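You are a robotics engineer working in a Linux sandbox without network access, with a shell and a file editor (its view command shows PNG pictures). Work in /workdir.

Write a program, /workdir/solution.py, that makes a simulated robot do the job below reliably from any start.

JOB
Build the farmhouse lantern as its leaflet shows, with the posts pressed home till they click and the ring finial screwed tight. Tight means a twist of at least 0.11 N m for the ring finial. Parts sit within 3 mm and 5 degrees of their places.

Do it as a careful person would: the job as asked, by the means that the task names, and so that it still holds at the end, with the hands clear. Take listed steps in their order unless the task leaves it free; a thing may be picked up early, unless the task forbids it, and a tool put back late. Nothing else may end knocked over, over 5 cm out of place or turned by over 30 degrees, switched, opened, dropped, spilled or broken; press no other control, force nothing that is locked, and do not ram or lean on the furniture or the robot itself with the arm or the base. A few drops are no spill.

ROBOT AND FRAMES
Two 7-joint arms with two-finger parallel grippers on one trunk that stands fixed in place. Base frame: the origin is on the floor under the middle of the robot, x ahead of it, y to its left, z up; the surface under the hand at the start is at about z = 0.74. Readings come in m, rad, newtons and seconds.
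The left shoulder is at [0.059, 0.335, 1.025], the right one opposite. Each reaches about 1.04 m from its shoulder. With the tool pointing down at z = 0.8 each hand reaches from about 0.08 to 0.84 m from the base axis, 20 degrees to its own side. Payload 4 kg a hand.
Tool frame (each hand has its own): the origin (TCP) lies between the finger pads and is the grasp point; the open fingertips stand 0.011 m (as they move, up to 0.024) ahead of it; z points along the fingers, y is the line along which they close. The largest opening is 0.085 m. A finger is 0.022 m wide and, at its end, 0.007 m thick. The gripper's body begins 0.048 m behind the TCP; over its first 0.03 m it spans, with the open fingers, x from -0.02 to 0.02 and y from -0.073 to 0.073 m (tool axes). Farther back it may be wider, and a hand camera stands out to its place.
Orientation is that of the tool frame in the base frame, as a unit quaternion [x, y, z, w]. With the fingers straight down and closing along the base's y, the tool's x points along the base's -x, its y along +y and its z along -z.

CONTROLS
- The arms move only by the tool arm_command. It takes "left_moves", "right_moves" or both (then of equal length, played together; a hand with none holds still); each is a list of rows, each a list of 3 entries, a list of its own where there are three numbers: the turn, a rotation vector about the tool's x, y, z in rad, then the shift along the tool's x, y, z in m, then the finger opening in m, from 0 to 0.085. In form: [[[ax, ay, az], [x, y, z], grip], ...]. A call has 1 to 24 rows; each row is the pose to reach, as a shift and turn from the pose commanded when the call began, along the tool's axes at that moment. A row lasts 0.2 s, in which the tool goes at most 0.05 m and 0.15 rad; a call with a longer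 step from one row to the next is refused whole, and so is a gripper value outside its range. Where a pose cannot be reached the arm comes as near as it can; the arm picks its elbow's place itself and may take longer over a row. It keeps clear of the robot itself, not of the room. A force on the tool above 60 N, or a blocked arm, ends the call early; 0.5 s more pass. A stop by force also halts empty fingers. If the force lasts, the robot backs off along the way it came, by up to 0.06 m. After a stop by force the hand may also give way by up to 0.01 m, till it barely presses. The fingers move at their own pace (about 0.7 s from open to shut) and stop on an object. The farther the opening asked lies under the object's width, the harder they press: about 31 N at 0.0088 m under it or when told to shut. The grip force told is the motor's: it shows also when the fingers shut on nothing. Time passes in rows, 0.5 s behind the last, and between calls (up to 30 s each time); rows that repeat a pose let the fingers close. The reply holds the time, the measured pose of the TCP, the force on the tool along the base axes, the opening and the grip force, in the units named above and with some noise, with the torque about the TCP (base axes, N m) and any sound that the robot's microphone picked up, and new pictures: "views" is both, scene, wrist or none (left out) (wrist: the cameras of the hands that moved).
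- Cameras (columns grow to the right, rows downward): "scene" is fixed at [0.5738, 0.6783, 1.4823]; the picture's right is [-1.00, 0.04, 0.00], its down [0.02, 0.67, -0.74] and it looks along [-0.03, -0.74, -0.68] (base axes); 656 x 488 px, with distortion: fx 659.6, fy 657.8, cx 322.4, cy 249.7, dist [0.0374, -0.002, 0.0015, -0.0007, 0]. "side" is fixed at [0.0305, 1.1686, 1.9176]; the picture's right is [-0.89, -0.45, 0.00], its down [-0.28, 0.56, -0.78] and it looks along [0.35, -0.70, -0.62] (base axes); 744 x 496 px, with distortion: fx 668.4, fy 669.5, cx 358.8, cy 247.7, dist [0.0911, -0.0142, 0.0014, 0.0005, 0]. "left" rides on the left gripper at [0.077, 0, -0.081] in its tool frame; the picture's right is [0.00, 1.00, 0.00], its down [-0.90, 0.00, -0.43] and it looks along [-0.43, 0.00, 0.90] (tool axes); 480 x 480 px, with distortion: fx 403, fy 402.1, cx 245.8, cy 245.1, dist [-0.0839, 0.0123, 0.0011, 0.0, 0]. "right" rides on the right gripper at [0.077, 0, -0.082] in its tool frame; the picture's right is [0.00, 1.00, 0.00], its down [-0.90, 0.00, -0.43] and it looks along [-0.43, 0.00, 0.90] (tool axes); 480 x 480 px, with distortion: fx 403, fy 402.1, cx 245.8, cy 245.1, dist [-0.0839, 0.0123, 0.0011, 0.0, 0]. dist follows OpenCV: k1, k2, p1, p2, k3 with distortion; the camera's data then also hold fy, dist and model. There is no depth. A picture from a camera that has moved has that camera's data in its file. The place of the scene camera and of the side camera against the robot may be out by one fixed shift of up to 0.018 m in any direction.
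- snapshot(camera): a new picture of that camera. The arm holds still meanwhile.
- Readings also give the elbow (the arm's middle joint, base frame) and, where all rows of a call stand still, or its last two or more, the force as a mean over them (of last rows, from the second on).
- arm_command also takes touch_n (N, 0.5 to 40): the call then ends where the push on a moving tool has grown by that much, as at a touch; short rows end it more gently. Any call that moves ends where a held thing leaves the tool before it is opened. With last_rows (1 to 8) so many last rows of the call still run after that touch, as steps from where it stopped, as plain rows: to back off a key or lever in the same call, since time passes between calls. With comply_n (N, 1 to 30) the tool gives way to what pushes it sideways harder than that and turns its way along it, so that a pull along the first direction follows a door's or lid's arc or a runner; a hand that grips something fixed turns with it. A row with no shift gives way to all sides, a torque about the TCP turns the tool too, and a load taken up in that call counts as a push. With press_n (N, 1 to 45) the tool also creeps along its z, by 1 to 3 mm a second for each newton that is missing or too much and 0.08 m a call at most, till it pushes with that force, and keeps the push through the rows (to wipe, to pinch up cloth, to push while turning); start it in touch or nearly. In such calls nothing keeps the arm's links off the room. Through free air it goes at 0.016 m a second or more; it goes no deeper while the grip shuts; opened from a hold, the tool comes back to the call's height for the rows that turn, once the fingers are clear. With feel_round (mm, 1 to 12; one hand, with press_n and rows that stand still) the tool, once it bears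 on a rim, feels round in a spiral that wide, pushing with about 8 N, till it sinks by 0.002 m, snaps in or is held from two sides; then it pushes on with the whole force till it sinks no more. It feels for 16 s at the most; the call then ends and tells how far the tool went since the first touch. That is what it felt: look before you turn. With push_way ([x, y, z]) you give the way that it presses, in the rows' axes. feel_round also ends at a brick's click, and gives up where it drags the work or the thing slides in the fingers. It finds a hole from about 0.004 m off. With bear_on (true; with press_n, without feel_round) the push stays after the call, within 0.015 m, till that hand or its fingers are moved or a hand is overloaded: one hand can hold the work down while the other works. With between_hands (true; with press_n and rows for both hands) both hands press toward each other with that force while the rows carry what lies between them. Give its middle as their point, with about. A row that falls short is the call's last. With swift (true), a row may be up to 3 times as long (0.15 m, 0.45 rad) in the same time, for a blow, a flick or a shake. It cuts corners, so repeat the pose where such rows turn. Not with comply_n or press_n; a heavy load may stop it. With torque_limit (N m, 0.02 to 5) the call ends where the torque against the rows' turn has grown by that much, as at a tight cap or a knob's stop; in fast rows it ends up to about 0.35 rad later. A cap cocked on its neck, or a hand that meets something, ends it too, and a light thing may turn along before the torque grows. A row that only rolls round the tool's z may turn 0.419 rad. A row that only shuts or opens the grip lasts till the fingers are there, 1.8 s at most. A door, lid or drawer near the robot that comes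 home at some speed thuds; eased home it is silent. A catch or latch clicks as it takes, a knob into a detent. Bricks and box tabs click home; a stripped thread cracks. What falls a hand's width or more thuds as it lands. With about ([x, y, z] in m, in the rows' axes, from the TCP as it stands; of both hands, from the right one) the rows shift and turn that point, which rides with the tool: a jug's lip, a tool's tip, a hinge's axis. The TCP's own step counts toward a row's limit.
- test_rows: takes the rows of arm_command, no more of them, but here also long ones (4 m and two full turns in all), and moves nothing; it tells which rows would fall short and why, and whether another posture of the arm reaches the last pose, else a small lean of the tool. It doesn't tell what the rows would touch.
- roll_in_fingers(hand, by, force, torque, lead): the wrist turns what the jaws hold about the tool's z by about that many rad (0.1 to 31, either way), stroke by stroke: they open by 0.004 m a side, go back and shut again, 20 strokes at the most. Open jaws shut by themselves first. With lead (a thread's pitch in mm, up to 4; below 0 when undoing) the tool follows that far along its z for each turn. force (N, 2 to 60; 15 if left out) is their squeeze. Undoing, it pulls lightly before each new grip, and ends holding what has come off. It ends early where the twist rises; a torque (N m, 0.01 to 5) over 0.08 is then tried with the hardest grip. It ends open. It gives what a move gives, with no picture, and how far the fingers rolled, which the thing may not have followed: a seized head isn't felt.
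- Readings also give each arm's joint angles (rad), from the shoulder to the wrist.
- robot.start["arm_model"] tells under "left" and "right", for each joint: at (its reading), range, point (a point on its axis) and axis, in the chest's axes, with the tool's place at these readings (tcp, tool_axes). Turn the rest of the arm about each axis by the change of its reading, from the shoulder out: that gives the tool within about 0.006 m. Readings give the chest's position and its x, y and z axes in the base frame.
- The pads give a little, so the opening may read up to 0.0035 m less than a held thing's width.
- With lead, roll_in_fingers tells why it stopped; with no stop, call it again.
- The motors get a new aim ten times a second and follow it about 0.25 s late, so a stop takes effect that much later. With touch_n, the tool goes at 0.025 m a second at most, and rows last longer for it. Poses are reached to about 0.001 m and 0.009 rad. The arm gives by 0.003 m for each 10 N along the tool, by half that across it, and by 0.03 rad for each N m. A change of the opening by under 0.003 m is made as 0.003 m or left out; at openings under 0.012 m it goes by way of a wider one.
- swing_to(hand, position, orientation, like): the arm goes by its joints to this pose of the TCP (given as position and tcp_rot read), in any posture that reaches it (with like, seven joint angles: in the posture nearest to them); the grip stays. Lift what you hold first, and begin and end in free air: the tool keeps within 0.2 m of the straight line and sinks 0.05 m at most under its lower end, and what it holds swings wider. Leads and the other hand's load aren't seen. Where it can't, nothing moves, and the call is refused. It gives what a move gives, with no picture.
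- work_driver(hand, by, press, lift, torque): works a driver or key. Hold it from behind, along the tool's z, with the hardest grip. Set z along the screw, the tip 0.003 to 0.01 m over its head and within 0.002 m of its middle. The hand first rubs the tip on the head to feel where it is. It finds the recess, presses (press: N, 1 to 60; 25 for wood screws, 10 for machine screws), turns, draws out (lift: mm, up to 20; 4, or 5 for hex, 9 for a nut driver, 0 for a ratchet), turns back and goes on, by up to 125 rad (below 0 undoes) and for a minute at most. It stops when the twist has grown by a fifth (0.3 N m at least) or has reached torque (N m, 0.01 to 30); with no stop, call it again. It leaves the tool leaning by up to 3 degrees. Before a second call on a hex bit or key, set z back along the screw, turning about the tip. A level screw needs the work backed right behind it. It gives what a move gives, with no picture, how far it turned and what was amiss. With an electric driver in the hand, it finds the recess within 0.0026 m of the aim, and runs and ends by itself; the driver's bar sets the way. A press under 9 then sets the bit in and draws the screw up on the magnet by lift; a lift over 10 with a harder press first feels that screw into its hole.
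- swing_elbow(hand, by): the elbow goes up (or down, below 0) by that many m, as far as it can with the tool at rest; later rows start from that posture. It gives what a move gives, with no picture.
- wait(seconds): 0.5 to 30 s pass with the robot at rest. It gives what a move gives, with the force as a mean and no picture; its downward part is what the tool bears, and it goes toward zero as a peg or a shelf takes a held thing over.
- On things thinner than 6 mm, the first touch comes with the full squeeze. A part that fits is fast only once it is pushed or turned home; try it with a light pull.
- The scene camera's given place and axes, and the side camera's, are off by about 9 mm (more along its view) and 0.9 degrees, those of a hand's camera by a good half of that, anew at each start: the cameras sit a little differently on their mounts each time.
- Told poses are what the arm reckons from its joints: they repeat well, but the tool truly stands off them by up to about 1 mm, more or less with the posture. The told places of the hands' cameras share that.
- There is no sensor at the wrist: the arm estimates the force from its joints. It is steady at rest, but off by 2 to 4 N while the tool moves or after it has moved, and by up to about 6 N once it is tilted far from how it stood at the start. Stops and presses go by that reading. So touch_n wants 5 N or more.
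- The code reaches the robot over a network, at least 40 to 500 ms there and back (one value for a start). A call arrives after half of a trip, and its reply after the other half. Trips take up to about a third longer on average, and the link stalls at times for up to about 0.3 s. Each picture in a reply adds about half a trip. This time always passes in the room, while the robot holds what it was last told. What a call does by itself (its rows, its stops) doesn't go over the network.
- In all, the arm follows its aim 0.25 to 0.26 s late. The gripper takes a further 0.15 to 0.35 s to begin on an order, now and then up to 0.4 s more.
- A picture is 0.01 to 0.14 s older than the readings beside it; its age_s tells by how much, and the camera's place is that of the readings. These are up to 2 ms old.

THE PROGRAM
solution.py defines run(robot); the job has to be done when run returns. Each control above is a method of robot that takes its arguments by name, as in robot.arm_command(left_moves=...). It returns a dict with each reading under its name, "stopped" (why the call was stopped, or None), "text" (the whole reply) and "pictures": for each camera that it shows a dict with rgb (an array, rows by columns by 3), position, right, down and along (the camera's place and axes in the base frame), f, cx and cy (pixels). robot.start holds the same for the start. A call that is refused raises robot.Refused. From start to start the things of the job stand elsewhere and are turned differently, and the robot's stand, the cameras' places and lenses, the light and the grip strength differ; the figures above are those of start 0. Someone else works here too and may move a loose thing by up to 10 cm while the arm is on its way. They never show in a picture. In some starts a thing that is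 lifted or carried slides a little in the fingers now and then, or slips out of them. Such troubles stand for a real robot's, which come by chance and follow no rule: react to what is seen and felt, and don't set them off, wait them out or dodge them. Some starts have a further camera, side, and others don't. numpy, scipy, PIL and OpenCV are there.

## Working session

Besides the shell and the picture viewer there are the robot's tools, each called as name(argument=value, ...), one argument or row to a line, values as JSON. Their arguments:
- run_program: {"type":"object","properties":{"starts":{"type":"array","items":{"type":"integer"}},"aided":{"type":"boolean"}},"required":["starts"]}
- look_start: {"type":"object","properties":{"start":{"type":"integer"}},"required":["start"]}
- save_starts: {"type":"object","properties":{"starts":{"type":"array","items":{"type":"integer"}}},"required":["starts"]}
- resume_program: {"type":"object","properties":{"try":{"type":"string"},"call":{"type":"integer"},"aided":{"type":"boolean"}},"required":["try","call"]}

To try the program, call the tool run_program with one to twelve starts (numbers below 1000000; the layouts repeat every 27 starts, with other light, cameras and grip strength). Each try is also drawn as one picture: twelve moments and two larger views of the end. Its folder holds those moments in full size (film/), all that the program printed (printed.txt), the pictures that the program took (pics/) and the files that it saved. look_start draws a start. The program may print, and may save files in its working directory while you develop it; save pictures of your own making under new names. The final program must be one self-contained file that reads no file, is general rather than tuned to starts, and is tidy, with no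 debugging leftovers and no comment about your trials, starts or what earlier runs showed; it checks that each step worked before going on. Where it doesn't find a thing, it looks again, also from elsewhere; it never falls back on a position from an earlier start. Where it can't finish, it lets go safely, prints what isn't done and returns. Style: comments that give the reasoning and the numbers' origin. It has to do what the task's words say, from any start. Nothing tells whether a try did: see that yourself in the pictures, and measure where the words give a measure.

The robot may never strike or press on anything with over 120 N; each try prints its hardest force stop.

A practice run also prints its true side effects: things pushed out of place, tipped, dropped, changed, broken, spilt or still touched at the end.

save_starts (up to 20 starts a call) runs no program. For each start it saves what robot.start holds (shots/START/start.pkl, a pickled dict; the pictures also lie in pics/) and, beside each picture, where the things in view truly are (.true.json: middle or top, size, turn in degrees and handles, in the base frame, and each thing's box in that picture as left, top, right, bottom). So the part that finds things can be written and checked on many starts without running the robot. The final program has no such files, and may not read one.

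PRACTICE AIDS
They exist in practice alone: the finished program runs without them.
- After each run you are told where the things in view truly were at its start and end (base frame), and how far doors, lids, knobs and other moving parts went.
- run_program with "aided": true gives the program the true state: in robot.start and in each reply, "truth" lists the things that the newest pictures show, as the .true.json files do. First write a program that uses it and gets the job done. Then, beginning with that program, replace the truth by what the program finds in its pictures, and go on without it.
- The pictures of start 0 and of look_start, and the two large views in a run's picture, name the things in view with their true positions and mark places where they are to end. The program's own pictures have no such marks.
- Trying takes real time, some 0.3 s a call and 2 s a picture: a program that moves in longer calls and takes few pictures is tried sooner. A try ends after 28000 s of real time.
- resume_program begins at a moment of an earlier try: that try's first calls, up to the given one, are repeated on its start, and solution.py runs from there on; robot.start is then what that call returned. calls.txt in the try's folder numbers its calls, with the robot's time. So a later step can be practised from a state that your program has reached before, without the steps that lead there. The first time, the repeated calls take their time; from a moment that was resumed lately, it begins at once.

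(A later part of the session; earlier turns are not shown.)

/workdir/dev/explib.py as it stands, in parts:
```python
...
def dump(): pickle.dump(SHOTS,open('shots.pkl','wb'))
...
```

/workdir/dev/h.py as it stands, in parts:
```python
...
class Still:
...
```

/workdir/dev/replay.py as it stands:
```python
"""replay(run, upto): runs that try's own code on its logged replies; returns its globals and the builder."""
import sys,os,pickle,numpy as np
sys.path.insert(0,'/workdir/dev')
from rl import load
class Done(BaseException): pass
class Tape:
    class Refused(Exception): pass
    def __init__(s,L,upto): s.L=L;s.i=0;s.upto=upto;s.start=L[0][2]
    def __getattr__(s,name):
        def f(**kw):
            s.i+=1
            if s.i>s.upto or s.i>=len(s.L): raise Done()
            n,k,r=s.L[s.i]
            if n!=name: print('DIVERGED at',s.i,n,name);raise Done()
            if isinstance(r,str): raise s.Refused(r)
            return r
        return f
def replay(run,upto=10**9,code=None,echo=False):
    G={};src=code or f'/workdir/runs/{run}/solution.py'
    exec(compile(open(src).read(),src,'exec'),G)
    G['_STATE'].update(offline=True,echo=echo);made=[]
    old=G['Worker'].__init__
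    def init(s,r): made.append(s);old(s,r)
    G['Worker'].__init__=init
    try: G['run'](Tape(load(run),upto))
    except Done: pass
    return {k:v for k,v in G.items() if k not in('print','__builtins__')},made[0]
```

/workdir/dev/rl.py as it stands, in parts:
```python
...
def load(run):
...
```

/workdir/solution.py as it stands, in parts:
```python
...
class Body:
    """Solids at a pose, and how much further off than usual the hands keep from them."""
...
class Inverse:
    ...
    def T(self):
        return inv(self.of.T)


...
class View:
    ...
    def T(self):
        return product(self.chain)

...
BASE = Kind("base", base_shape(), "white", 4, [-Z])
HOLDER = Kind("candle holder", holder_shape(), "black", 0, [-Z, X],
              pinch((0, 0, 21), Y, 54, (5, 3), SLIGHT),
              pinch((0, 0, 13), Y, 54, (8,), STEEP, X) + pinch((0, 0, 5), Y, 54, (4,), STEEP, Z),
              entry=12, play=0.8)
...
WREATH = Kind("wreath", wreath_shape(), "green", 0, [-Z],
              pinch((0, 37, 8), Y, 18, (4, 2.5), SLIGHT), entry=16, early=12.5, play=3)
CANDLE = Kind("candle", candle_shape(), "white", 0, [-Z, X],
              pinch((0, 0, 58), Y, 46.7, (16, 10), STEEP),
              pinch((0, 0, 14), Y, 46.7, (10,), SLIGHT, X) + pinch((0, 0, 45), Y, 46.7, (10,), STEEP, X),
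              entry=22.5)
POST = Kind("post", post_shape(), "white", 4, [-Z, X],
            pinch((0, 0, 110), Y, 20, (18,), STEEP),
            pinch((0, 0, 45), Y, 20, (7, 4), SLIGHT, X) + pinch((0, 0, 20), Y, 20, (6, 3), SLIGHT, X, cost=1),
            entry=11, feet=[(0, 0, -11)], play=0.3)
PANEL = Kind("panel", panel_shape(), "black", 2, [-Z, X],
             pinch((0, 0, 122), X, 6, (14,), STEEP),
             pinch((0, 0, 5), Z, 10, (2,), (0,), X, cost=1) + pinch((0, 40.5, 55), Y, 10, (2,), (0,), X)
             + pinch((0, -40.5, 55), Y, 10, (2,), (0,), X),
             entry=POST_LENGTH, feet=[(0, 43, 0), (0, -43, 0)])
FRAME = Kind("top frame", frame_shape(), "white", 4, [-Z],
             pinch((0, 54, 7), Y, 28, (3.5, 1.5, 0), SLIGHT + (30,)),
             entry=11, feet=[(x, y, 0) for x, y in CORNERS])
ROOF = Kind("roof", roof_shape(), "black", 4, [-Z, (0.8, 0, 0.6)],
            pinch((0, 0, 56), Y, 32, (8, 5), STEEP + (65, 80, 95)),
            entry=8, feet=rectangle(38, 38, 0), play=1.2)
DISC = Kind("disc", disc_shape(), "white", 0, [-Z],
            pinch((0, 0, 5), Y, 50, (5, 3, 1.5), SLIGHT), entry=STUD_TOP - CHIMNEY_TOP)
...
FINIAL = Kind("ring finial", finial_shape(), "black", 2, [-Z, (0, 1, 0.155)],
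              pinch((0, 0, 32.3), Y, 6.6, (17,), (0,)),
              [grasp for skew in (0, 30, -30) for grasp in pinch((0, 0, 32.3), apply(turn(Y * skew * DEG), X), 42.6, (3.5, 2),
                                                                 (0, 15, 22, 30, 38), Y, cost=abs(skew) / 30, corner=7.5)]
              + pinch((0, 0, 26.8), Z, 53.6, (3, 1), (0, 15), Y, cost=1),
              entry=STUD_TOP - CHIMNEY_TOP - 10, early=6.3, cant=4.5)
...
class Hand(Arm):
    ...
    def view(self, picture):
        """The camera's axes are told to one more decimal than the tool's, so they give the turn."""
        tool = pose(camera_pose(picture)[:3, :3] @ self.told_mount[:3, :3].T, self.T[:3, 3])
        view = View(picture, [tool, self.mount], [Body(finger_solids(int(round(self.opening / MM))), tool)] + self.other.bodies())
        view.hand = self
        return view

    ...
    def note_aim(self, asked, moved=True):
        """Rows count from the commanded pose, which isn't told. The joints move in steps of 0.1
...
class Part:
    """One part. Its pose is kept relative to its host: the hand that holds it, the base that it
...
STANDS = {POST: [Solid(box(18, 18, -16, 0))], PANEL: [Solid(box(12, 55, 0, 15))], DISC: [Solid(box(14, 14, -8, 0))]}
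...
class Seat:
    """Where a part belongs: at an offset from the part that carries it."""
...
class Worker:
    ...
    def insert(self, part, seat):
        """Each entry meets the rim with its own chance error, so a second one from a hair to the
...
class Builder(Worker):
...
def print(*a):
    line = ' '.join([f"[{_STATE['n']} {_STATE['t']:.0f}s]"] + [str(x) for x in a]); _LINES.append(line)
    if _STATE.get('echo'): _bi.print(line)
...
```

```bash
cd /workdir; for r in 109 111 115 116 120 124 126 133; do echo == $r; f=$(find runs/021_start$r -name log.txt); grep -E "slides|measure .* agree 0\.[0-4]" $f | cut -c1-190 | head -8; done; cat dev/lg; cat dev/pp.py
```

```text
== 109
[67 152s]      slides [-0.04  0.21  0.05 -0.72  0.03 -4.68] 0.0s
[73 156s]      slides [-0.02 -0.04 -0.01  0.14  0.   -5.46] 0.0s
[107 194s]      slides [ 0.07  0.04 -0.1   0.75  0.   -1.86] 0.1s
[309 546s]      slides [ 0.28  0.1   0.29 -1.13  0.1  -2.15] 0.1s
[430 764s]      measure top frame agree 0.34 lantern 0.90 own [-0.77 -0.84 -0.54 -1.27 -0.99 -2.67] base [ 0.04  0.02 -0.1  -0.77  0.02  0.04] 0.3s
[430 764s]      slides [-0.77 -0.84 -0.54 -6.12 -0.99  9.39] 0.1s
[519 909s]      measure ring finial agree 0.34 lantern 0.95 own [-0.13 -1.17  0.12  2.99 -0.26 -0.08] base [ 0.01 -0.02  0.04 -0.04  0.05 -0.49] 0.3s
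[535 960s]      measure ring finial agree 0.28 lantern 0.95 own [-0.1   0.56  0.11 -0.26 -0.03  0.11] base [-0.01  0.05 -0.07 -0.14 -0.16 -0.03] 0.3s
== 111
[59 148s]      slides [-0.16  0.26  0.02 -0.29  0.1  -6.25] 0.0s
[65 154s]      slides [-0.05  0.19  0.01 -0.13  0.05 -5.14] 0.0s
[349 694s]      measure panel agree 0.41 lantern 0.68 own [-0.57  1.1   0.2   0.52 -1.18 -3.77] base [ 0.14 -0.03  0.74 -2.49 -0.67  0.38] 0.3s
[349 694s]      slides [-0.57  1.1   0.2   1.52 -1.18 -2.04] 0.1s
[349 694s]      measure panel agree 0.40 lantern 0.67 own [-0.    0.13 -0.03  0.65  0.03 -1.38] base [ 0.17 -0.04  0.77 -2.15  0.36  2.76] 0.3s
[355 700s]      measure panel agree 0.41 lantern 0.66 own [ 0.04 -0.22  0.02 -0.02 -0.07 -0.59] base [-0.02 -0.09  0.12 -0.04 -0.62 -1.06] 0.3s
[355 700s]      slides [ 0.04 -0.22  0.02  1.02 -0.07  1.12] 0.1s
[355 700s]      measure panel agree 0.39 lantern 0.68 own [ 0.01 -0.74 -0.08  1.17  0.11 -1.09] base [-0.03 -0.04  0.76 -0.66 -0.17 -0.1 ] 0.3s
== 115
[58 141s]      slides [ 0.06  0.05  0.01  0.11 -0.01 -5.91] 0.1s
[64 145s]      slides [ 0.   -0.22 -0.01 -0.11  0.02 -2.91] 0.1s
== 116
[69 182s]      measure wreath agree 0.00 lantern 0.88 own [0. 0. 0. 0. 0. 0.] base [-0.   -0.01  0.   -0.27  0.47 -0.17] 0.1s
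[85 214s]      slides [ 0.01 -0.25  0.03  0.5   0.08 -5.62] 0.1s
[91 219s]      slides [-0.02 -0.37  0.    0.01  0.07 -3.98] 0.1s
[268 498s]      measure post agree 0.36 lantern 0.91 own [-0.78 -2.01  0.27  1.59 -0.32 -1.04] base [-0.01  0.03  0.02  0.32  0.21 -0.79] 0.3s
[268 498s]      slides [-0.78 -2.01  0.27 -1.29 -0.32 10.6 ] 0.1s
[268 498s]      measure post agree 0.42 lantern 0.91 own [ 1.05  1.43  0.08 -3.43  0.62  3.93] base [-0.01  0.02  0.02  0.31  0.2  -0.77] 0.3s
[274 504s]      measure post agree 0.40 lantern 0.90 own [ 0.21  1.51 -1.31 -3.67 -0.17  3.25] base [ 0.02  0.   -0.01 -0.1  -0.27  0.33] 0.3s
[286 517s]      measure post agree 0.39 lantern 0.89 own [ 0.27 -0.67 -0.47  0.02  0.02  0.29] base [ 0.01 -0.   -0.05  0.02 -0.05 -0.12] 0.3s
== 120
[69 192s]      slides [ 0.07  0.27 -0.04 -0.58 -0.04 -5.13] 0.1s
[75 198s]      slides [ 0.03  0.29 -0.   -0.1   0.02 -6.07] 0.1s
== 124
[65 164s]      slides [-0.16  0.17 -0.01  0.08  0.06 -6.07] 0.0s
[71 169s]      slides [-0.11  0.17 -0.01  0.13  0.03 -4.57] 0.0s
== 126
[60 152s]      slides [ 0.11 -0.07  0.01  0.18 -0.01 -5.86] 0.1s
[66 157s]      slides [ 0.04 -0.19 -0.   -0.03  0.01 -5.9 ] 0.1s
[443 989s]      slides [ 0.99  0.3  -0.89 -1.22 -0.82  2.43] 0.1s
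[485 1061s]      slides [ 0.79  0.32 -0.51 -2.08 -1.22  1.1 ] 0.1s
[491 1069s]      slides [-0.1  -0.15  0.23 -0.1  -0.13  2.34] 0.1s
[517 1118s]      slides [-0.14  0.1   0.17 -2.18 -1.8   1.65] 0.1s
[523 1126s]      slides [ 0.13 -0.39  0.22 -0.03 -0.14  4.39] 0.1s
[640 1366s]      measure ring finial agree 0.06 lantern 0.80 own [ 1.04 -0.25  1.42 -0.51 -2.26  0.59] base [-0.02 -0.02 -0.09  0.25  0.37 -0.23] 0.5s
== 133
[63 168s]      slides [ 0.05 -0.06  0.08  1.1   0.03 -6.57] 0.1s
[69 173s]      slides [ 0.01 -0.01  0.02  0.26  0.02 -6.1 ] 0.1s
#!/bin/bash
awk -F'[][ ]' -v a=$2 -v b=$3 '$2>=a && $2<=b' /workdir/runs/$1/log.txt | sed 's/     //;s/: the force on the too* *//' | cut -c1-${4:-175}
import sys;sys.path.insert(0,'/workdir/dev')
from rl import *
L=load(sys.argv[1]);ims=[]
for i in map(int,sys.argv[2:]):
    for c,p in L[i][2]['pictures'].items():
        im=cv2.resize(p['rgb'],(480,480))[...,::-1].copy();cv2.putText(im,f'{i} {c}',(5,20),0,0.6,(0,0,255),2);ims.append(im)
n=min(len(ims),3 if len(ims)!=4 else 2)
while len(ims)%n: ims.append(ims[0]*0)
cv2.imwrite('/workdir/tmp/v.png',np.vstack([np.hstack(ims[i:i+n]) for i in range(0,len(ims),n)]))
```

```bash
cd /workdir; python3 dev/pp.py 021_start116 267 268; cp tmp/v.png tmp/v1.png; python3 dev/pp.py 021_start111 348 349; cp tmp/v.png tmp/v2.png; python3 dev/pp.py 021_start109 518 519; python3 -c "
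import cv2,numpy as np
cv2.imwrite('tmp/v.png',np.vstack([cv2.imread(f'tmp/{n}.png') for n in ('v1','v2','v')]))"; dev/lg 021_start111 300 356 200 | grep -v viewpoint | head -40
```

```text
[300 612s] refine post edges 0.96 colour [0.65 1.  ] moved [-0.02 -0.03 -0.    0.33  0.06  0.19] vs truth [ 1.  -0.1 -0.6] tilt 0.1/0
[302 614s] refine post edges 0.96 colour [0.59 0.96] moved [ 0.03 -0.05  0.19 -0.35 -0.13 -0.14] vs truth [ 0.6 -0.3 -0.8] tilt 0.1/0
[304 618s] take width 20.0 in hand [ 0.    0.2   0.   -0.61  0.    0.81]
[308 623s] measure post agree 0.97 lantern 0.89 own [ 0.25 -0.27 -0.16  0.57 -0.13 -0.82] base [-0.08  0.03  0.02 -0.07 -0.02 -0.35] 0.3s
[308 623s] align feet [-0.52  1.27 48.11] turn [-0.53 -0.19  0.12] vs truth [ 0.7 -0.9 -0.3] tilt 0.5/0
[314 629s] measure post agree 0.94 lantern 0.88 own [-0.05 -0.05  0.02  0.17 -0.02 -0.22] base [ 0.02 -0.01 -0.05  0.13  0.   -0.45] 0.3s
[314 629s] align feet [ 0.51 -0.55 15.3 ] turn [0.11 0.09 0.04] vs truth [ 0.4 -0.9 -0.6] tilt 0.2/0
[317 634s] arm_command left stopped in row 1 (left hand)['heard: snap'] F [-0.2, -1.9, -4.6]
[317 634s] sink False feet [-0.55 -0.45  7.6 ] turn [ 0.34 -0.26  0.04]
[322 640s] arm_command left stopped in row 3 (left hand)F [-0.9, -1.1, -1.8]
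[322 640s] sink False feet [0.77 0.42 5.81] turn [-0.46  0.43  0.04]
[325 641s] measure post agree 0.57 lantern 0.63 own [-0.4   0.3   0.04  0.85 -0.06  0.88] base [ 0.25  0.33 -0.54 -0.83 -1.89  6.09] 0.2s
[325 641s] align feet [1.65 0.08 6.77] turn [1.34 0.03 0.2 ] vs truth [ 3.7 -0.3 -1. ] tilt 1.2/4
[329 647s] arm_command left stopped in row 5 (left hand)F [-0.5, 1.3, -2.0]
[329 647s] sink True feet [ 0.12 -0.57  1.35] turn [-0.04  0.14 -0.15]
[333 651s] measure post agree 0.62 lantern 0.62 own [-0.42  0.17 -0.76 -0.22 -0.66  1.28] base [-0.31 -0.3  -0.31  0.22 -0.87 -5.6 ] 0.3s
[333 651s] gauge_free post True error [-0.42  0.17 -0.76 -0.22 -0.66  1.28] vs truth [ 8.7 -0.2  0.9] tilt 0.4/0
[333 651s] done: post 4
[333 651s] done: pressing post 4 home
[335 659s] approach left take lean 30 cam -90 at [0.53 0.3  0.88] | leave lean 30 cam 89 at [ 0.66 -0.01  0.9 ]
[338 671s] refine panel edges 0.85 colour [0.75 1.  ] moved [ 0.01 -0.41 -0.11  1.17 -4.07  0.46] vs truth [ 1.7 -4.3  1. ] tilt 0.3/0
[340 675s] refine panel edges 0.83 colour [0.79 1.  ] moved [ 0.   -0.08  0.07 -0.1  -1.27  0.16] vs truth [ 1.6 -5.6  1.1] tilt 0.4/0
[342 678s] refine panel edges 0.73 colour [0.75 0.95] moved [ 0.03  0.19  0.39 -0.02 -3.77  0.01] vs truth [ 1.8 -9.4  1.1] tilt 0.2/0
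[345 684s] take width 6.0 in hand [0.   0.22 0.   0.34 0.   0.37]
[349 694s] measure panel agree 0.41 lantern 0.68 own [-0.57  1.1   0.2   0.52 -1.18 -3.77] base [ 0.14 -0.03  0.74 -2.49 -0.67  0.38] 0.3s
[349 694s] slides [-0.57  1.1   0.2   1.52 -1.18 -2.04] 0.1s
[349 694s] measure panel agree 0.40 lantern 0.67 own [-0.    0.13 -0.03  0.65  0.03 -1.38] base [ 0.17 -0.04  0.77 -2.15  0.36  2.76] 0.3s
[349 694s] align feet [  2.75   5.05 178.18] turn [-1.02  0.43 -0.72] vs truth [-0.4 11.8  2.8] tilt 1.1/0
[355 700s] measure panel agree 0.41 lantern 0.66 own [ 0.04 -0.22  0.02 -0.02 -0.07 -0.59] base [-0.02 -0.09  0.12 -0.04 -0.62 -1.06] 0.3s
[355 700s] slides [ 0.04 -0.22  0.02  1.02 -0.07  1.12] 0.1s
[355 700s] measure panel agree 0.39 lantern 0.68 own [ 0.01 -0.74 -0.08  1.17  0.11 -1.09] base [-0.03 -0.04  0.76 -0.66 -0.17 -0.1 ] 0.3s
[355 700s] align feet [  0.33   0.02 135.5 ] turn [ 0.18  0.07 -0.01] vs truth [-0.  11.7  4.1] tilt 0.2/1
```

View /workdir/tmp/v.png

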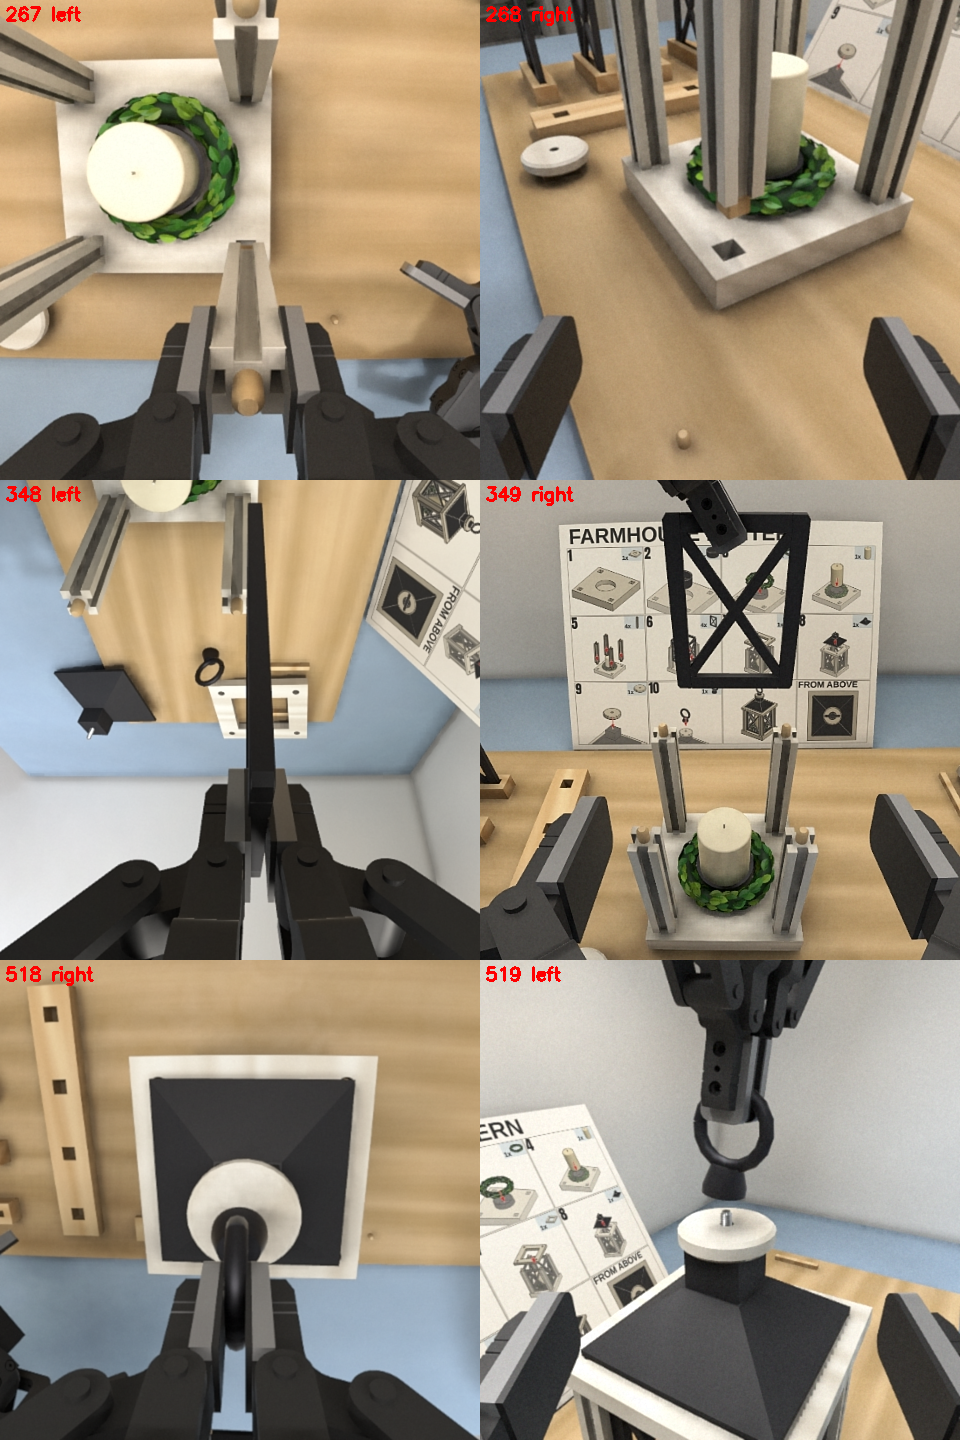

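```bash
cd /workdir; cat dev/rl.py dev/lay.py dev/h.py | head -80; cat src/e_find.py
```

```text
import pickle,sys,numpy as np,cv2
def load(run):
    L=pickle.load(open(f'/workdir/runs/{run}/log.pkl','rb'))
    import glob
    files={c:iter(sorted(glob.glob(f'/workdir/runs/{run}/pics/*_{c}.png'),key=lambda f:int(f.split('/')[-1].split('_')[0]))) for c in ('left','right','scene','side')}
    for i,(n,kw,r) in enumerate(L):
        if isinstance(r,dict):
            for c,p in r['pictures'].items():
                p['rgb']=cv2.imread(next(files[c]))[...,::-1].copy()
    return L
if __name__=='__main__':
    L=pickle.load(open(f'/workdir/runs/{sys.argv[1]}/log.pkl','rb'))
    for i in range(int(sys.argv[2]),min(len(L),int(sys.argv[3])+1)):
        n,kw,r=L[i]
        if isinstance(r,str): print(i,n,'REFUSED',r);continue
        if n=='snapshot': print(i,n,kw['camera']);continue
        h=kw.get('hand') or ('left' if 'left_moves' in kw else 'right');rows=kw.get(h+'_moves')
        print(i,n[:5],h[0],len(rows) if rows else '',np.round(np.array(rows[-1][1])*1000,1) if rows else '',np.round(np.degrees(rows[-1][0]),1) if rows else '',{k:v for k,v in kw.items() if k in('touch_n','press_n','torque_limit')} or '',r['t'],r[h+'_position'],r[h+'_tcp_rot'],'F',r[h+'_force'],'M',r[h+'_moment'],r[h+'_opening'],'STOP' if r['stopped'] else '')
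exec(open('/workdir/dev/h.py').read())
LAY=pickle.load(open('/workdir/dev/layouts.pkl','rb'))
KINDS={k.name:k for k in (BASE,HOLDER,WREATH,CANDLE,POST,PANEL,FRAME,ROOF,DISC,FINIAL)}
def world(k):
    """A scene from the true places (tilts other than the finial's are left out)."""
    L=LAY[k];sc=Scene(0.74);sc.wary=False
    B=np.array(L['roof disc'][0]['centre'])+[0.105,-0.118,0];sc.board=shift(B[0]+0.02,B[1],0.749)
    sc.base=Part(BASE,shift(B[0],B[1],0.773));sc.parts.append(sc.base)
    for kind,n in KIT:
        for i in range(n):
            t=L[TRUE[kind.name]][min(i,len(L[TRUE[kind.name]])-1)]
            if kind is POST: T=shift(B[0]-0.085+0.065*i,B[1]+0.19,0.765)
            elif kind is PANEL: T=shift(B[0]-0.085+0.065*i,B[1]+0.32,0.749)
            else:
                rest=kind.rests[1] if t['tilt']>60 else np.eye(4)
                T=upright(t['centre'],t['yaw']*DEG)@rest@shift(-kind.shape.middle)
                if t['tilt']>60 or t['tilt']<1: T=sc.resting(kind,T)
            sc.parts.append(Part(kind,T))
            if kind in STANDS: sc.stands.append(Body(STANDS[kind],T))
    return sc
def desc(T):
    return f"lean {angle_between(T[:3,2],-Z)/DEG:.0f} camyaw {heading(T[:3,0])/DEG:.0f}"
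START=pickle.load(open('/workdir/shots/0/start.pkl','rb'))
import sys,pickle,glob,time
import numpy as np
np.set_printoptions(precision=3,suppress=True,linewidth=170)
for _f in sorted(glob.glob('/workdir/src/[a-z]_*.py')): exec(compile(open(_f).read(),_f,'exec'),globals())
from PIL import Image
def six(T): s=to_six(T); return np.r_[s[:3]/DEG,s[3:]/MM]
def draw(view,sights,scale=2,crop=None,gamma=0.8,rgb=None):
    im=(255*((view.picture['rgb'] if rgb is None else rgb)/255.)**gamma).astype(np.uint8)
    im=cv2.resize(im,None,fx=scale,fy=scale,interpolation=cv2.INTER_CUBIC)
    pts=[]
    for s in sights:
        if s.view is not view or not len(s.samples): continue
        s.measure(2.2)
        for a,o,c in zip(s.at,s.offset,s.clear):
            col=(0,255,0) if abs(o)<1.2 and c>0.25 else (255,0,0)
            cv2.circle(im,tuple(np.round(((a+0.5)*scale-0.5)*16).astype(int)),12,col,-1,cv2.LINE_AA,4)
        pts.append(s.at)
    if crop=='auto' and pts:
        p=np.vstack(pts);lo=np.maximum(p.min(0)-12,0).astype(int);hi=(p.max(0)+12).astype(int);crop=(lo[0],lo[1],hi[0],hi[1])
    if crop and crop!='auto': im=im[crop[1]*scale:crop[3]*scale,crop[0]*scale:crop[2]*scale]
    return im
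def save(ims,cols=None,path='/workdir/tmp/a.png',maxw=1900):
    cols=cols or len(ims); rows=[]
    for k in range(0,len(ims),cols):
        r=ims[k:k+cols];H=max(o.shape[0] for o in r)
        rows.append(np.hstack([np.pad(o,((0,H-o.shape[0]+2),(0,2),(0,0))) for o in r]))
    W=max(r.shape[1] for r in rows)
    M=np.vstack([np.pad(r,((0,0),(0,W-r.shape[1]),(0,0))) for r in rows])
    f=min(1,maxw/M.shape[1],1500/M.shape[0])
    if f<1: M=cv2.resize(M,None,fx=f,fy=f,interpolation=cv2.INTER_AREA)
    Image.fromarray(M).save(path)
class Still:
    Refused=RuntimeError
    def __init__(s,start): s.start=start
TRUE={'base':'lantern base','candle holder':'candle holder','wreath':'boxwood candle ring','candle':'pillar candle','post':'corner post','panel':'cross panel','top frame':'top frame','roof':'lantern roof','disc':'roof disc','ring finial':'ring finial'}
def versus(kind,T,truth):
    c=apply(T,kind.shape.middle);L=[t for t in truth if t['name']==TRUE[kind.name]]
    if not L: return 'no truth'
    t=min(L,key=lambda t:norm(np.array(t['centre'])-c))


# ------------------------------------------------------------------------------------------
# Finding parts by their colour and their silhouette
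# ------------------------------------------------------------------------------------------

def ramp(x, zero, one):
    return np.clip((x - zero) / (one - zero), 0, 1)


def colours(image):
    """How white, black and green each pixel is, from 0 to 1. Hue and brightness are taken as
    logarithms against the wooden board in the same picture, which cancels the camera's cast
    and exposure. Against the board the table is 0.65 less warm and the white parts 0.35 less."""
    r, g, b = np.log(image + 6).transpose(2, 0, 1)
    warm, red, light = r - b, r - g, (r + g + b) / 3
    lit = light > np.percentile(light, 90) - 0.9
    wood = lit & (warm > 0.33) & (red > 0.1)
    ground = wood | (lit & (warm < -0.08))
    green = ramp(g - np.maximum(r, b), 0.0, 0.1) * ramp(g - (r + b) / 2, 0.1, 0.18)
    warm = warm - (np.median(warm[wood]) if wood.mean() > 0.03 else 0.48)
    red = red - (np.median(red[wood]) if wood.mean() > 0.03 else 0.17)
    light = light - np.median(light[ground] if ground.mean() > 0.05 else light[lit])
    no_wood, no_table = ramp(red, -0.035, -0.075), ramp(warm, -0.56, -0.47)
    # Black faces that mirror the lamps are nearly as bright as the table in the shade.
    black = np.maximum(ramp(light, -0.85, -1.15), no_wood * ramp(light, -0.42 + 0.15 * no_table, -0.62 + 0.15 * no_table))
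    white = no_wood * no_table * ramp(light, -0.8, -0.55)
    return {"white": white * (1 - green), "black": black * (1 - green), "green": green}


def silhouette(view, solids, T, size, corner=(0, 0), scale=1.0):
    """A mask of the pixels that solids cover, in a window of the picture at some scale."""
    mask = np.zeros((size[1], size[0]), np.uint8)
    points = apply(inv(view.T) @ T, np.vstack([solid.corners for solid in solids]))
    pixels = np.round(((view.pixels(points) + 0.5 - corner) * scale - 0.5) * 8).astype(np.int32)
    first = 0
    for solid in solids:
        these = slice(first, first + len(solid.corners))
        first = these.stop
        if points[these, 2].max() > 0.01:
            cv2.fillConvexPoly(mask, cv2.convexHull(pixels[these]), 1, cv2.LINE_8, 3)
    return mask


def grown(mask, by):
    return cv2.dilate(mask, cv2.getStructuringElement(cv2.MORPH_ELLIPSE, (2 * by + 1, 2 * by + 1)))


class Scan:
    """What one view says about a colour: +1 where it shows, -1 where it doesn't, and 0 where
    the robot or a body that is accounted for may hide it."""

    GRAIN = 1.5 * MM   # the size of a pixel at which silhouettes are compared

    def __init__(self, view, colour, bodies):
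        self.view = view
        covered = sum(silhouette(view, body.solids, body.T, view.size) for body in view.screens + list(bodies))
        self.known = 1 - grown((covered + np.zeros(view.size[::-1], np.uint8) > 0).astype(np.uint8), 2).astype(np.float32)
        self.signs = (2 * view.colours[colour] - 1).astype(np.float32) * self.known

    def window(self, image, corner, size, scale):
        M = np.array([[1, 0, corner[0] * scale], [0, 1, corner[1] * scale]]) / scale + [[0, 0, 0.5 / scale - 0.5]] * 2
        return cv2.warpAffine(image, M, tuple(size), flags=cv2.INTER_LINEAR | cv2.WARP_INVERSE_MAP)

    def template(self, shape, T):
        """Weights that sum to 1/2 inside the silhouette and to -1/2 in a band round it."""
        points = apply(inv(self.view.T) @ T, shape.corners)
        pixels = self.view.pixels(points)
        if points[:, 2].min() < 0.03 or (pixels.max(0) < 0).any() or (pixels.min(0) > self.view.size).any():
            return None
        scale = min(1.0, points[:, 2].mean() / self.view.focal[0] / self.GRAIN)
        corner = pixels.min(0) - 6 / scale
        size = (np.ptp(pixels, axis=0) * scale + 12).astype(int)
        inner = silhouette(self.view, shape.solids, T, size, corner, scale)
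        band = grown(inner, 4) - grown(inner, 1)
        return (inner / inner.sum() - band / band.sum()).astype(np.float32) / 2, corner, size, scale

    def verdict(self, shape, T):
        """How well the silhouette fits (1 at best), and the share of it that could be seen."""
        made = self.template(shape, T)
        if made is None:
            return 0.0, 0.0
        weights, *frame = made
        return float((weights * self.window(self.signs, *frame)).sum()), float((np.abs(weights) * self.window(self.known, *frame)).sum())

    def slide(self, shape, T, reach):
        """The best score within reach of a pose, sliding on the level, and the pose that has it."""
        made = self.template(shape, T)
        if made is None:
            return 0.0, T
        weights, corner, size, scale = made
        rim = int(reach / self.GRAIN)
        area = self.window(self.signs, corner - rim / scale, size + 2 * rim, scale)
        _, score, _, best = cv2.minMaxLoc(cv2.matchTemplate(area, weights, cv2.TM_CCORR))
        middle = apply(T, shape.middle)
        moved = self.view.on_plane(self.view.project(middle) + (np.array(best) - rim) / scale, middle[2])[0]
        return score, shift(moved - middle) @ T

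    def promising(self, shape, T, reach):
        """Whether there is enough of the colour near a pose to make up half the silhouette."""
        made = self.template(shape, T)
        if made is None:
            return False
        weights, corner, size, scale = made
        rim = int(reach / self.GRAIN) + (size.max() - size) // 2
        return (self.window(self.signs, corner - rim / scale, size + 2 * rim, scale) > 0).sum() > 0.45 * (weights > 0).sum()


def verdict(scans, shape, T):
    """The silhouette's fit over several views. What is less than 0.8 in sight loses in proportion."""
    scores, shares = np.array([scan.verdict(shape, T) for scan in scans]).T
    return float(scores @ shares / max(shares @ shares, 0.8 * shares.max(), 1e-6)), float(shares.max())
```

```bash
cd /workdir; cat > dev/snapcode.py <<'E'
_SNAPS = []
def _snap(W, tag, part=None, seat=None, **more):
    sc = W.scene; P = sc.parts
    def ix(p): return P.index(p) if p in P else None
    seat = seat or getattr(W, 'seat', None)
    _SNAPS.append(dict(tag=tag, n=_STATE['n'], board=sc.board.copy(), wary=sc.wary, base=ix(sc.base), part=ix(part), more=more,
        parts=[(p.kind.name, p.host and (p.host.name if p.host in W.hands else 'base'), p.local.copy(), p.width) for p in P],
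        stands=[(next(k.name for k, v in STANDS.items() if v is b.solids), b.T) for b in sc.stands],
        seat=seat and (seat.kind.name, ix(seat.anchor), seat.offset), mounts=[h.mount.copy() for h in W.hands], orders=[h.order for h in W.hands]))
def _before(cls, name, do):
    old = getattr(cls, name)
    def new(self, *a, **k):
        do(self, *a, **k); return old(self, *a, **k)
    setattr(cls, name, new)
_before(Worker, 'gauge_held', lambda W, p, seat, *a, **k: _snap(W, 'held', p, seat))
_before(Worker, 'gauge_free', lambda W, p, seat, v, *a, **k: _snap(W, 'free', p, seat))
_before(Worker, 'check_on', lambda W, p, v: _snap(W, 'check', p))
_before(Worker, 'find_lantern', lambda W: _snap(W, 'lantern'))
_before(Worker, 'move_aside', lambda W, p, *a, **k: _snap(W, 'aside', p))
_before(Builder, 'fetch', lambda W, seat: _snap(W, 'fetch', None, seat))
_before(Builder, 'recover', lambda W, a: _snap(W, 'recover'))
E
cat > dev/collect.py <<'E'
import sys,pickle
sys.path.insert(0,'/workdir/dev')
from replay import Tape,Done
from rl import load
for run in sys.argv[1:]:
    G={};src=open(f'/workdir/runs/{run}/solution.py').read()+open('/workdir/dev/snapcode.py').read()
    exec(compile(src,'s','exec'),G);G['_STATE'].update(offline=True)
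    try: G['run'](Tape(load(run),10**9))
    except Done: pass
    pickle.dump(G['_SNAPS'],open(f'/workdir/runs/{run}/snaps.pkl','wb'));print(run,len(G['_SNAPS']),G['_STATE']['n'],flush=True)
E
export OMP_NUM_THREADS=1
(python3 dev/collect.py 021_start109 021_start111 021_start115 021_start116 > tmp/c1.txt 2>&1 &) ; (python3 dev/collect.py 021_start133 021_start126 021_start120 021_start124 > tmp/c2.txt 2>&1 &)
cat > dev/snap.py <<'E'
exec(open('/workdir/dev/h.py').read())
sys.path.insert(0,'/workdir/dev')
import rl,functools
KINDS={k.name:k for k in (BASE,HOLDER,WREATH,CANDLE,POST,PANEL,FRAME,ROOF,DISC,FINIAL)}
class Done(BaseException): pass
@functools.lru_cache(1)
def tape(run): return rl.load(run)
def snaps(run,tag=None): return [s for s in pickle.load(open(f'/workdir/runs/{run}/snaps.pkl','rb')) if tag in(None,s['tag'])]
def restore(run,s):
    L=tape(run);W=Builder(Still(L[0][2]));sc=W.scene
    W.line.readings=next(r for _,_,r in L[s['n']::-1] if isinstance(r,dict) and 'left_position' in r)
    for h,m,o in zip(W.hands,s['mounts'],s['orders']): h.mount,h.order=m,o;h.note_aim(None)
    sc.board,sc.wary=s['board'],s['wary'];sc.parts=[Part(KINDS[k],T.copy()) for k,_,T,_ in s['parts']];sc.base=sc.parts[s['base']]
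    for p,(_,host,_,w) in zip(sc.parts,s['parts']):
        p.width=w;p.host=host and {'base':sc.base,'left':W.left,'right':W.right}[host]
        if p.host in W.hands: p.host.load=p
    sc.stands=[Body(STANDS[KINDS[k]],T) for k,T in s['stands']]
    W.seat=s['seat'] and Seat(KINDS[s['seat'][0]],sc.parts[s['seat'][1]],s['seat'][2])
    W.part=None if s['part'] is None else sc.parts[s['part']];W.L=L
    return W
def view_at(W,i):
    keep=W.line.readings;r=W.L[i][2];W.line.readings=r if 'left_position' in r else keep
    (c,p),=r['pictures'].items();v=(W.left if c=='left' else W.right).view(p);W.line.readings=keep;return v
def truth_at(W,i):
    t=W.L[i][2].get('truth',[]);return t['things'] if isinstance(t,dict) else t
E
sleep 240; cat tmp/c1.txt tmp/c2.txt
```

```text
021_start109 134 614
021_start133 102 451
021_start126 172 756
```

```bash
cd /workdir; cat tmp/c1.txt tmp/c2.txt; cat > dev/w1.py <<'E'
import pickle,sys,numpy as np
np.set_printoptions(precision=1,suppress=True)
for run in sys.argv[1:]:
    L=pickle.load(open(f'runs/{run}/log.pkl','rb'));out=[];last=None
    for i,(n,k,r) in enumerate(L):
        if isinstance(r,dict) and 'truth' in r:
            t=r['truth'];t=t['things'] if isinstance(t,dict) else t
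            d={x['name']:np.array(x['centre']) for x in t}
            if all(k in d for k in('lantern base','boxwood candle ring','candle holder')):
                o=(d['boxwood candle ring']-d['lantern base'])*1000
                if np.hypot(*o[:2])<6 and o[2]<25 and (last is None or np.abs(o-last).max()>0.6): out.append(f"{i}:{o}");last=o
    print(run,' '.join(out[:6]))
E
python3 dev/w1.py 021_start{109,111,115,116,120,124,126,133}; grep -h "gauge_free wreath" runs/021_start*/log.txt | cut -c1-140
```

```text
021_start109 134 614
021_start111 153 714
021_start115 130 588
021_start133 102 451
021_start126 172 756
021_start120 60 234
021_start124 77 336
021_start109 77:[-1.  1. 20.] 111:[-2.  2. 20.] 184:[-1.  2. 20.] 185:[-2.  2. 20.] 222:[-1.  2. 20.] 223:[-2.  2. 20.]
021_start111 69:[ 0. -1. 20.] 317:[ 1. -1. 20.] 318:[ 1.  0. 20.] 319:[ 1. -1. 20.] 320:[ 0. -1. 20.] 321:[ 1. -1. 20.]
021_start115 68:[ 1. -1. 20.] 531:[ 0. -1. 20.] 533:[ 0. -2. 20.]
021_start116 95:[ 0. -2. 20.] 217:[ 1. -2. 20.] 218:[ 0. -2. 20.]
021_start120 79:[-1. -2. 20.]
021_start124 75:[-1. -1. 20.] 82:[ 0.  0. 20.] 161:[ 1.  0. 20.] 162:[ 0.  0. 20.]
021_start126 70:[ 0. -1. 20.]
021_start133 73:[-1. -2. 20.] 80:[ 1.  0. 20.]
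[80 164s]      gauge_free wreath True error [ 0.7  -0.34  0.   -0.4   1.33  0.13] vs truth [ 0.4 -0.6 -0.4] tilt 0.8/0
[72 161s]      gauge_free wreath True error [ 0.14 -0.49  0.   -1.32  0.1   0.44] vs truth [ 0.9 -0.2  0.9] tilt 0.5/0
[71 152s]      gauge_free wreath True error [-0.4  -0.35 -0.   -0.59  0.85  0.59] vs truth [-0.   0.5  0.3] tilt 0.5/0
[69 182s]      gauge_free wreath False error [0. 0. 0. 0. 0. 0.] vs truth [ 16.9 187.7  23.7] tilt 0.0/0
[98 226s]      gauge_free wreath True error [ 0.02 -0.12  0.   -0.22  1.41  0.16] vs truth [ 0.6  0.3 -0.7] tilt 0.1/0
[82 206s]      gauge_free wreath True error [-0.91  0.3  -0.    0.99  1.32  0.35] vs truth [ 0.6  0.9 -0. ] tilt 0.9/0
[78 176s]      gauge_free wreath True error [-0.04 -0.7  -0.   -0.77  0.85  0.36] vs truth [ 0.3 -1.1 -0.4] tilt 0.7/0
[87 190s]      gauge_free wreath True error [ 0.08 -0.67  0.    0.25  0.01  0.3 ] vs truth [ 0.3 -0.6 -0.6] tilt 0.7/0
[73 165s]      gauge_free wreath True error [-0.23 -0.21 -0.    0.5   0.96  0.32] vs truth [0.3 0.2 0.6] tilt 0.3/0
[76 180s]      gauge_free wreath True error [-0.34 -0.45  0.   -0.35  1.42  0.47] vs truth [ 0.4 -0.5 -0.2] tilt 0.6/0
[85 196s]      gauge_free wreath True error [-0.38 -0.33  0.   -0.51 -0.36  0.11] vs truth [-0.1 -0.1 -0.3] tilt 0.5/0
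```

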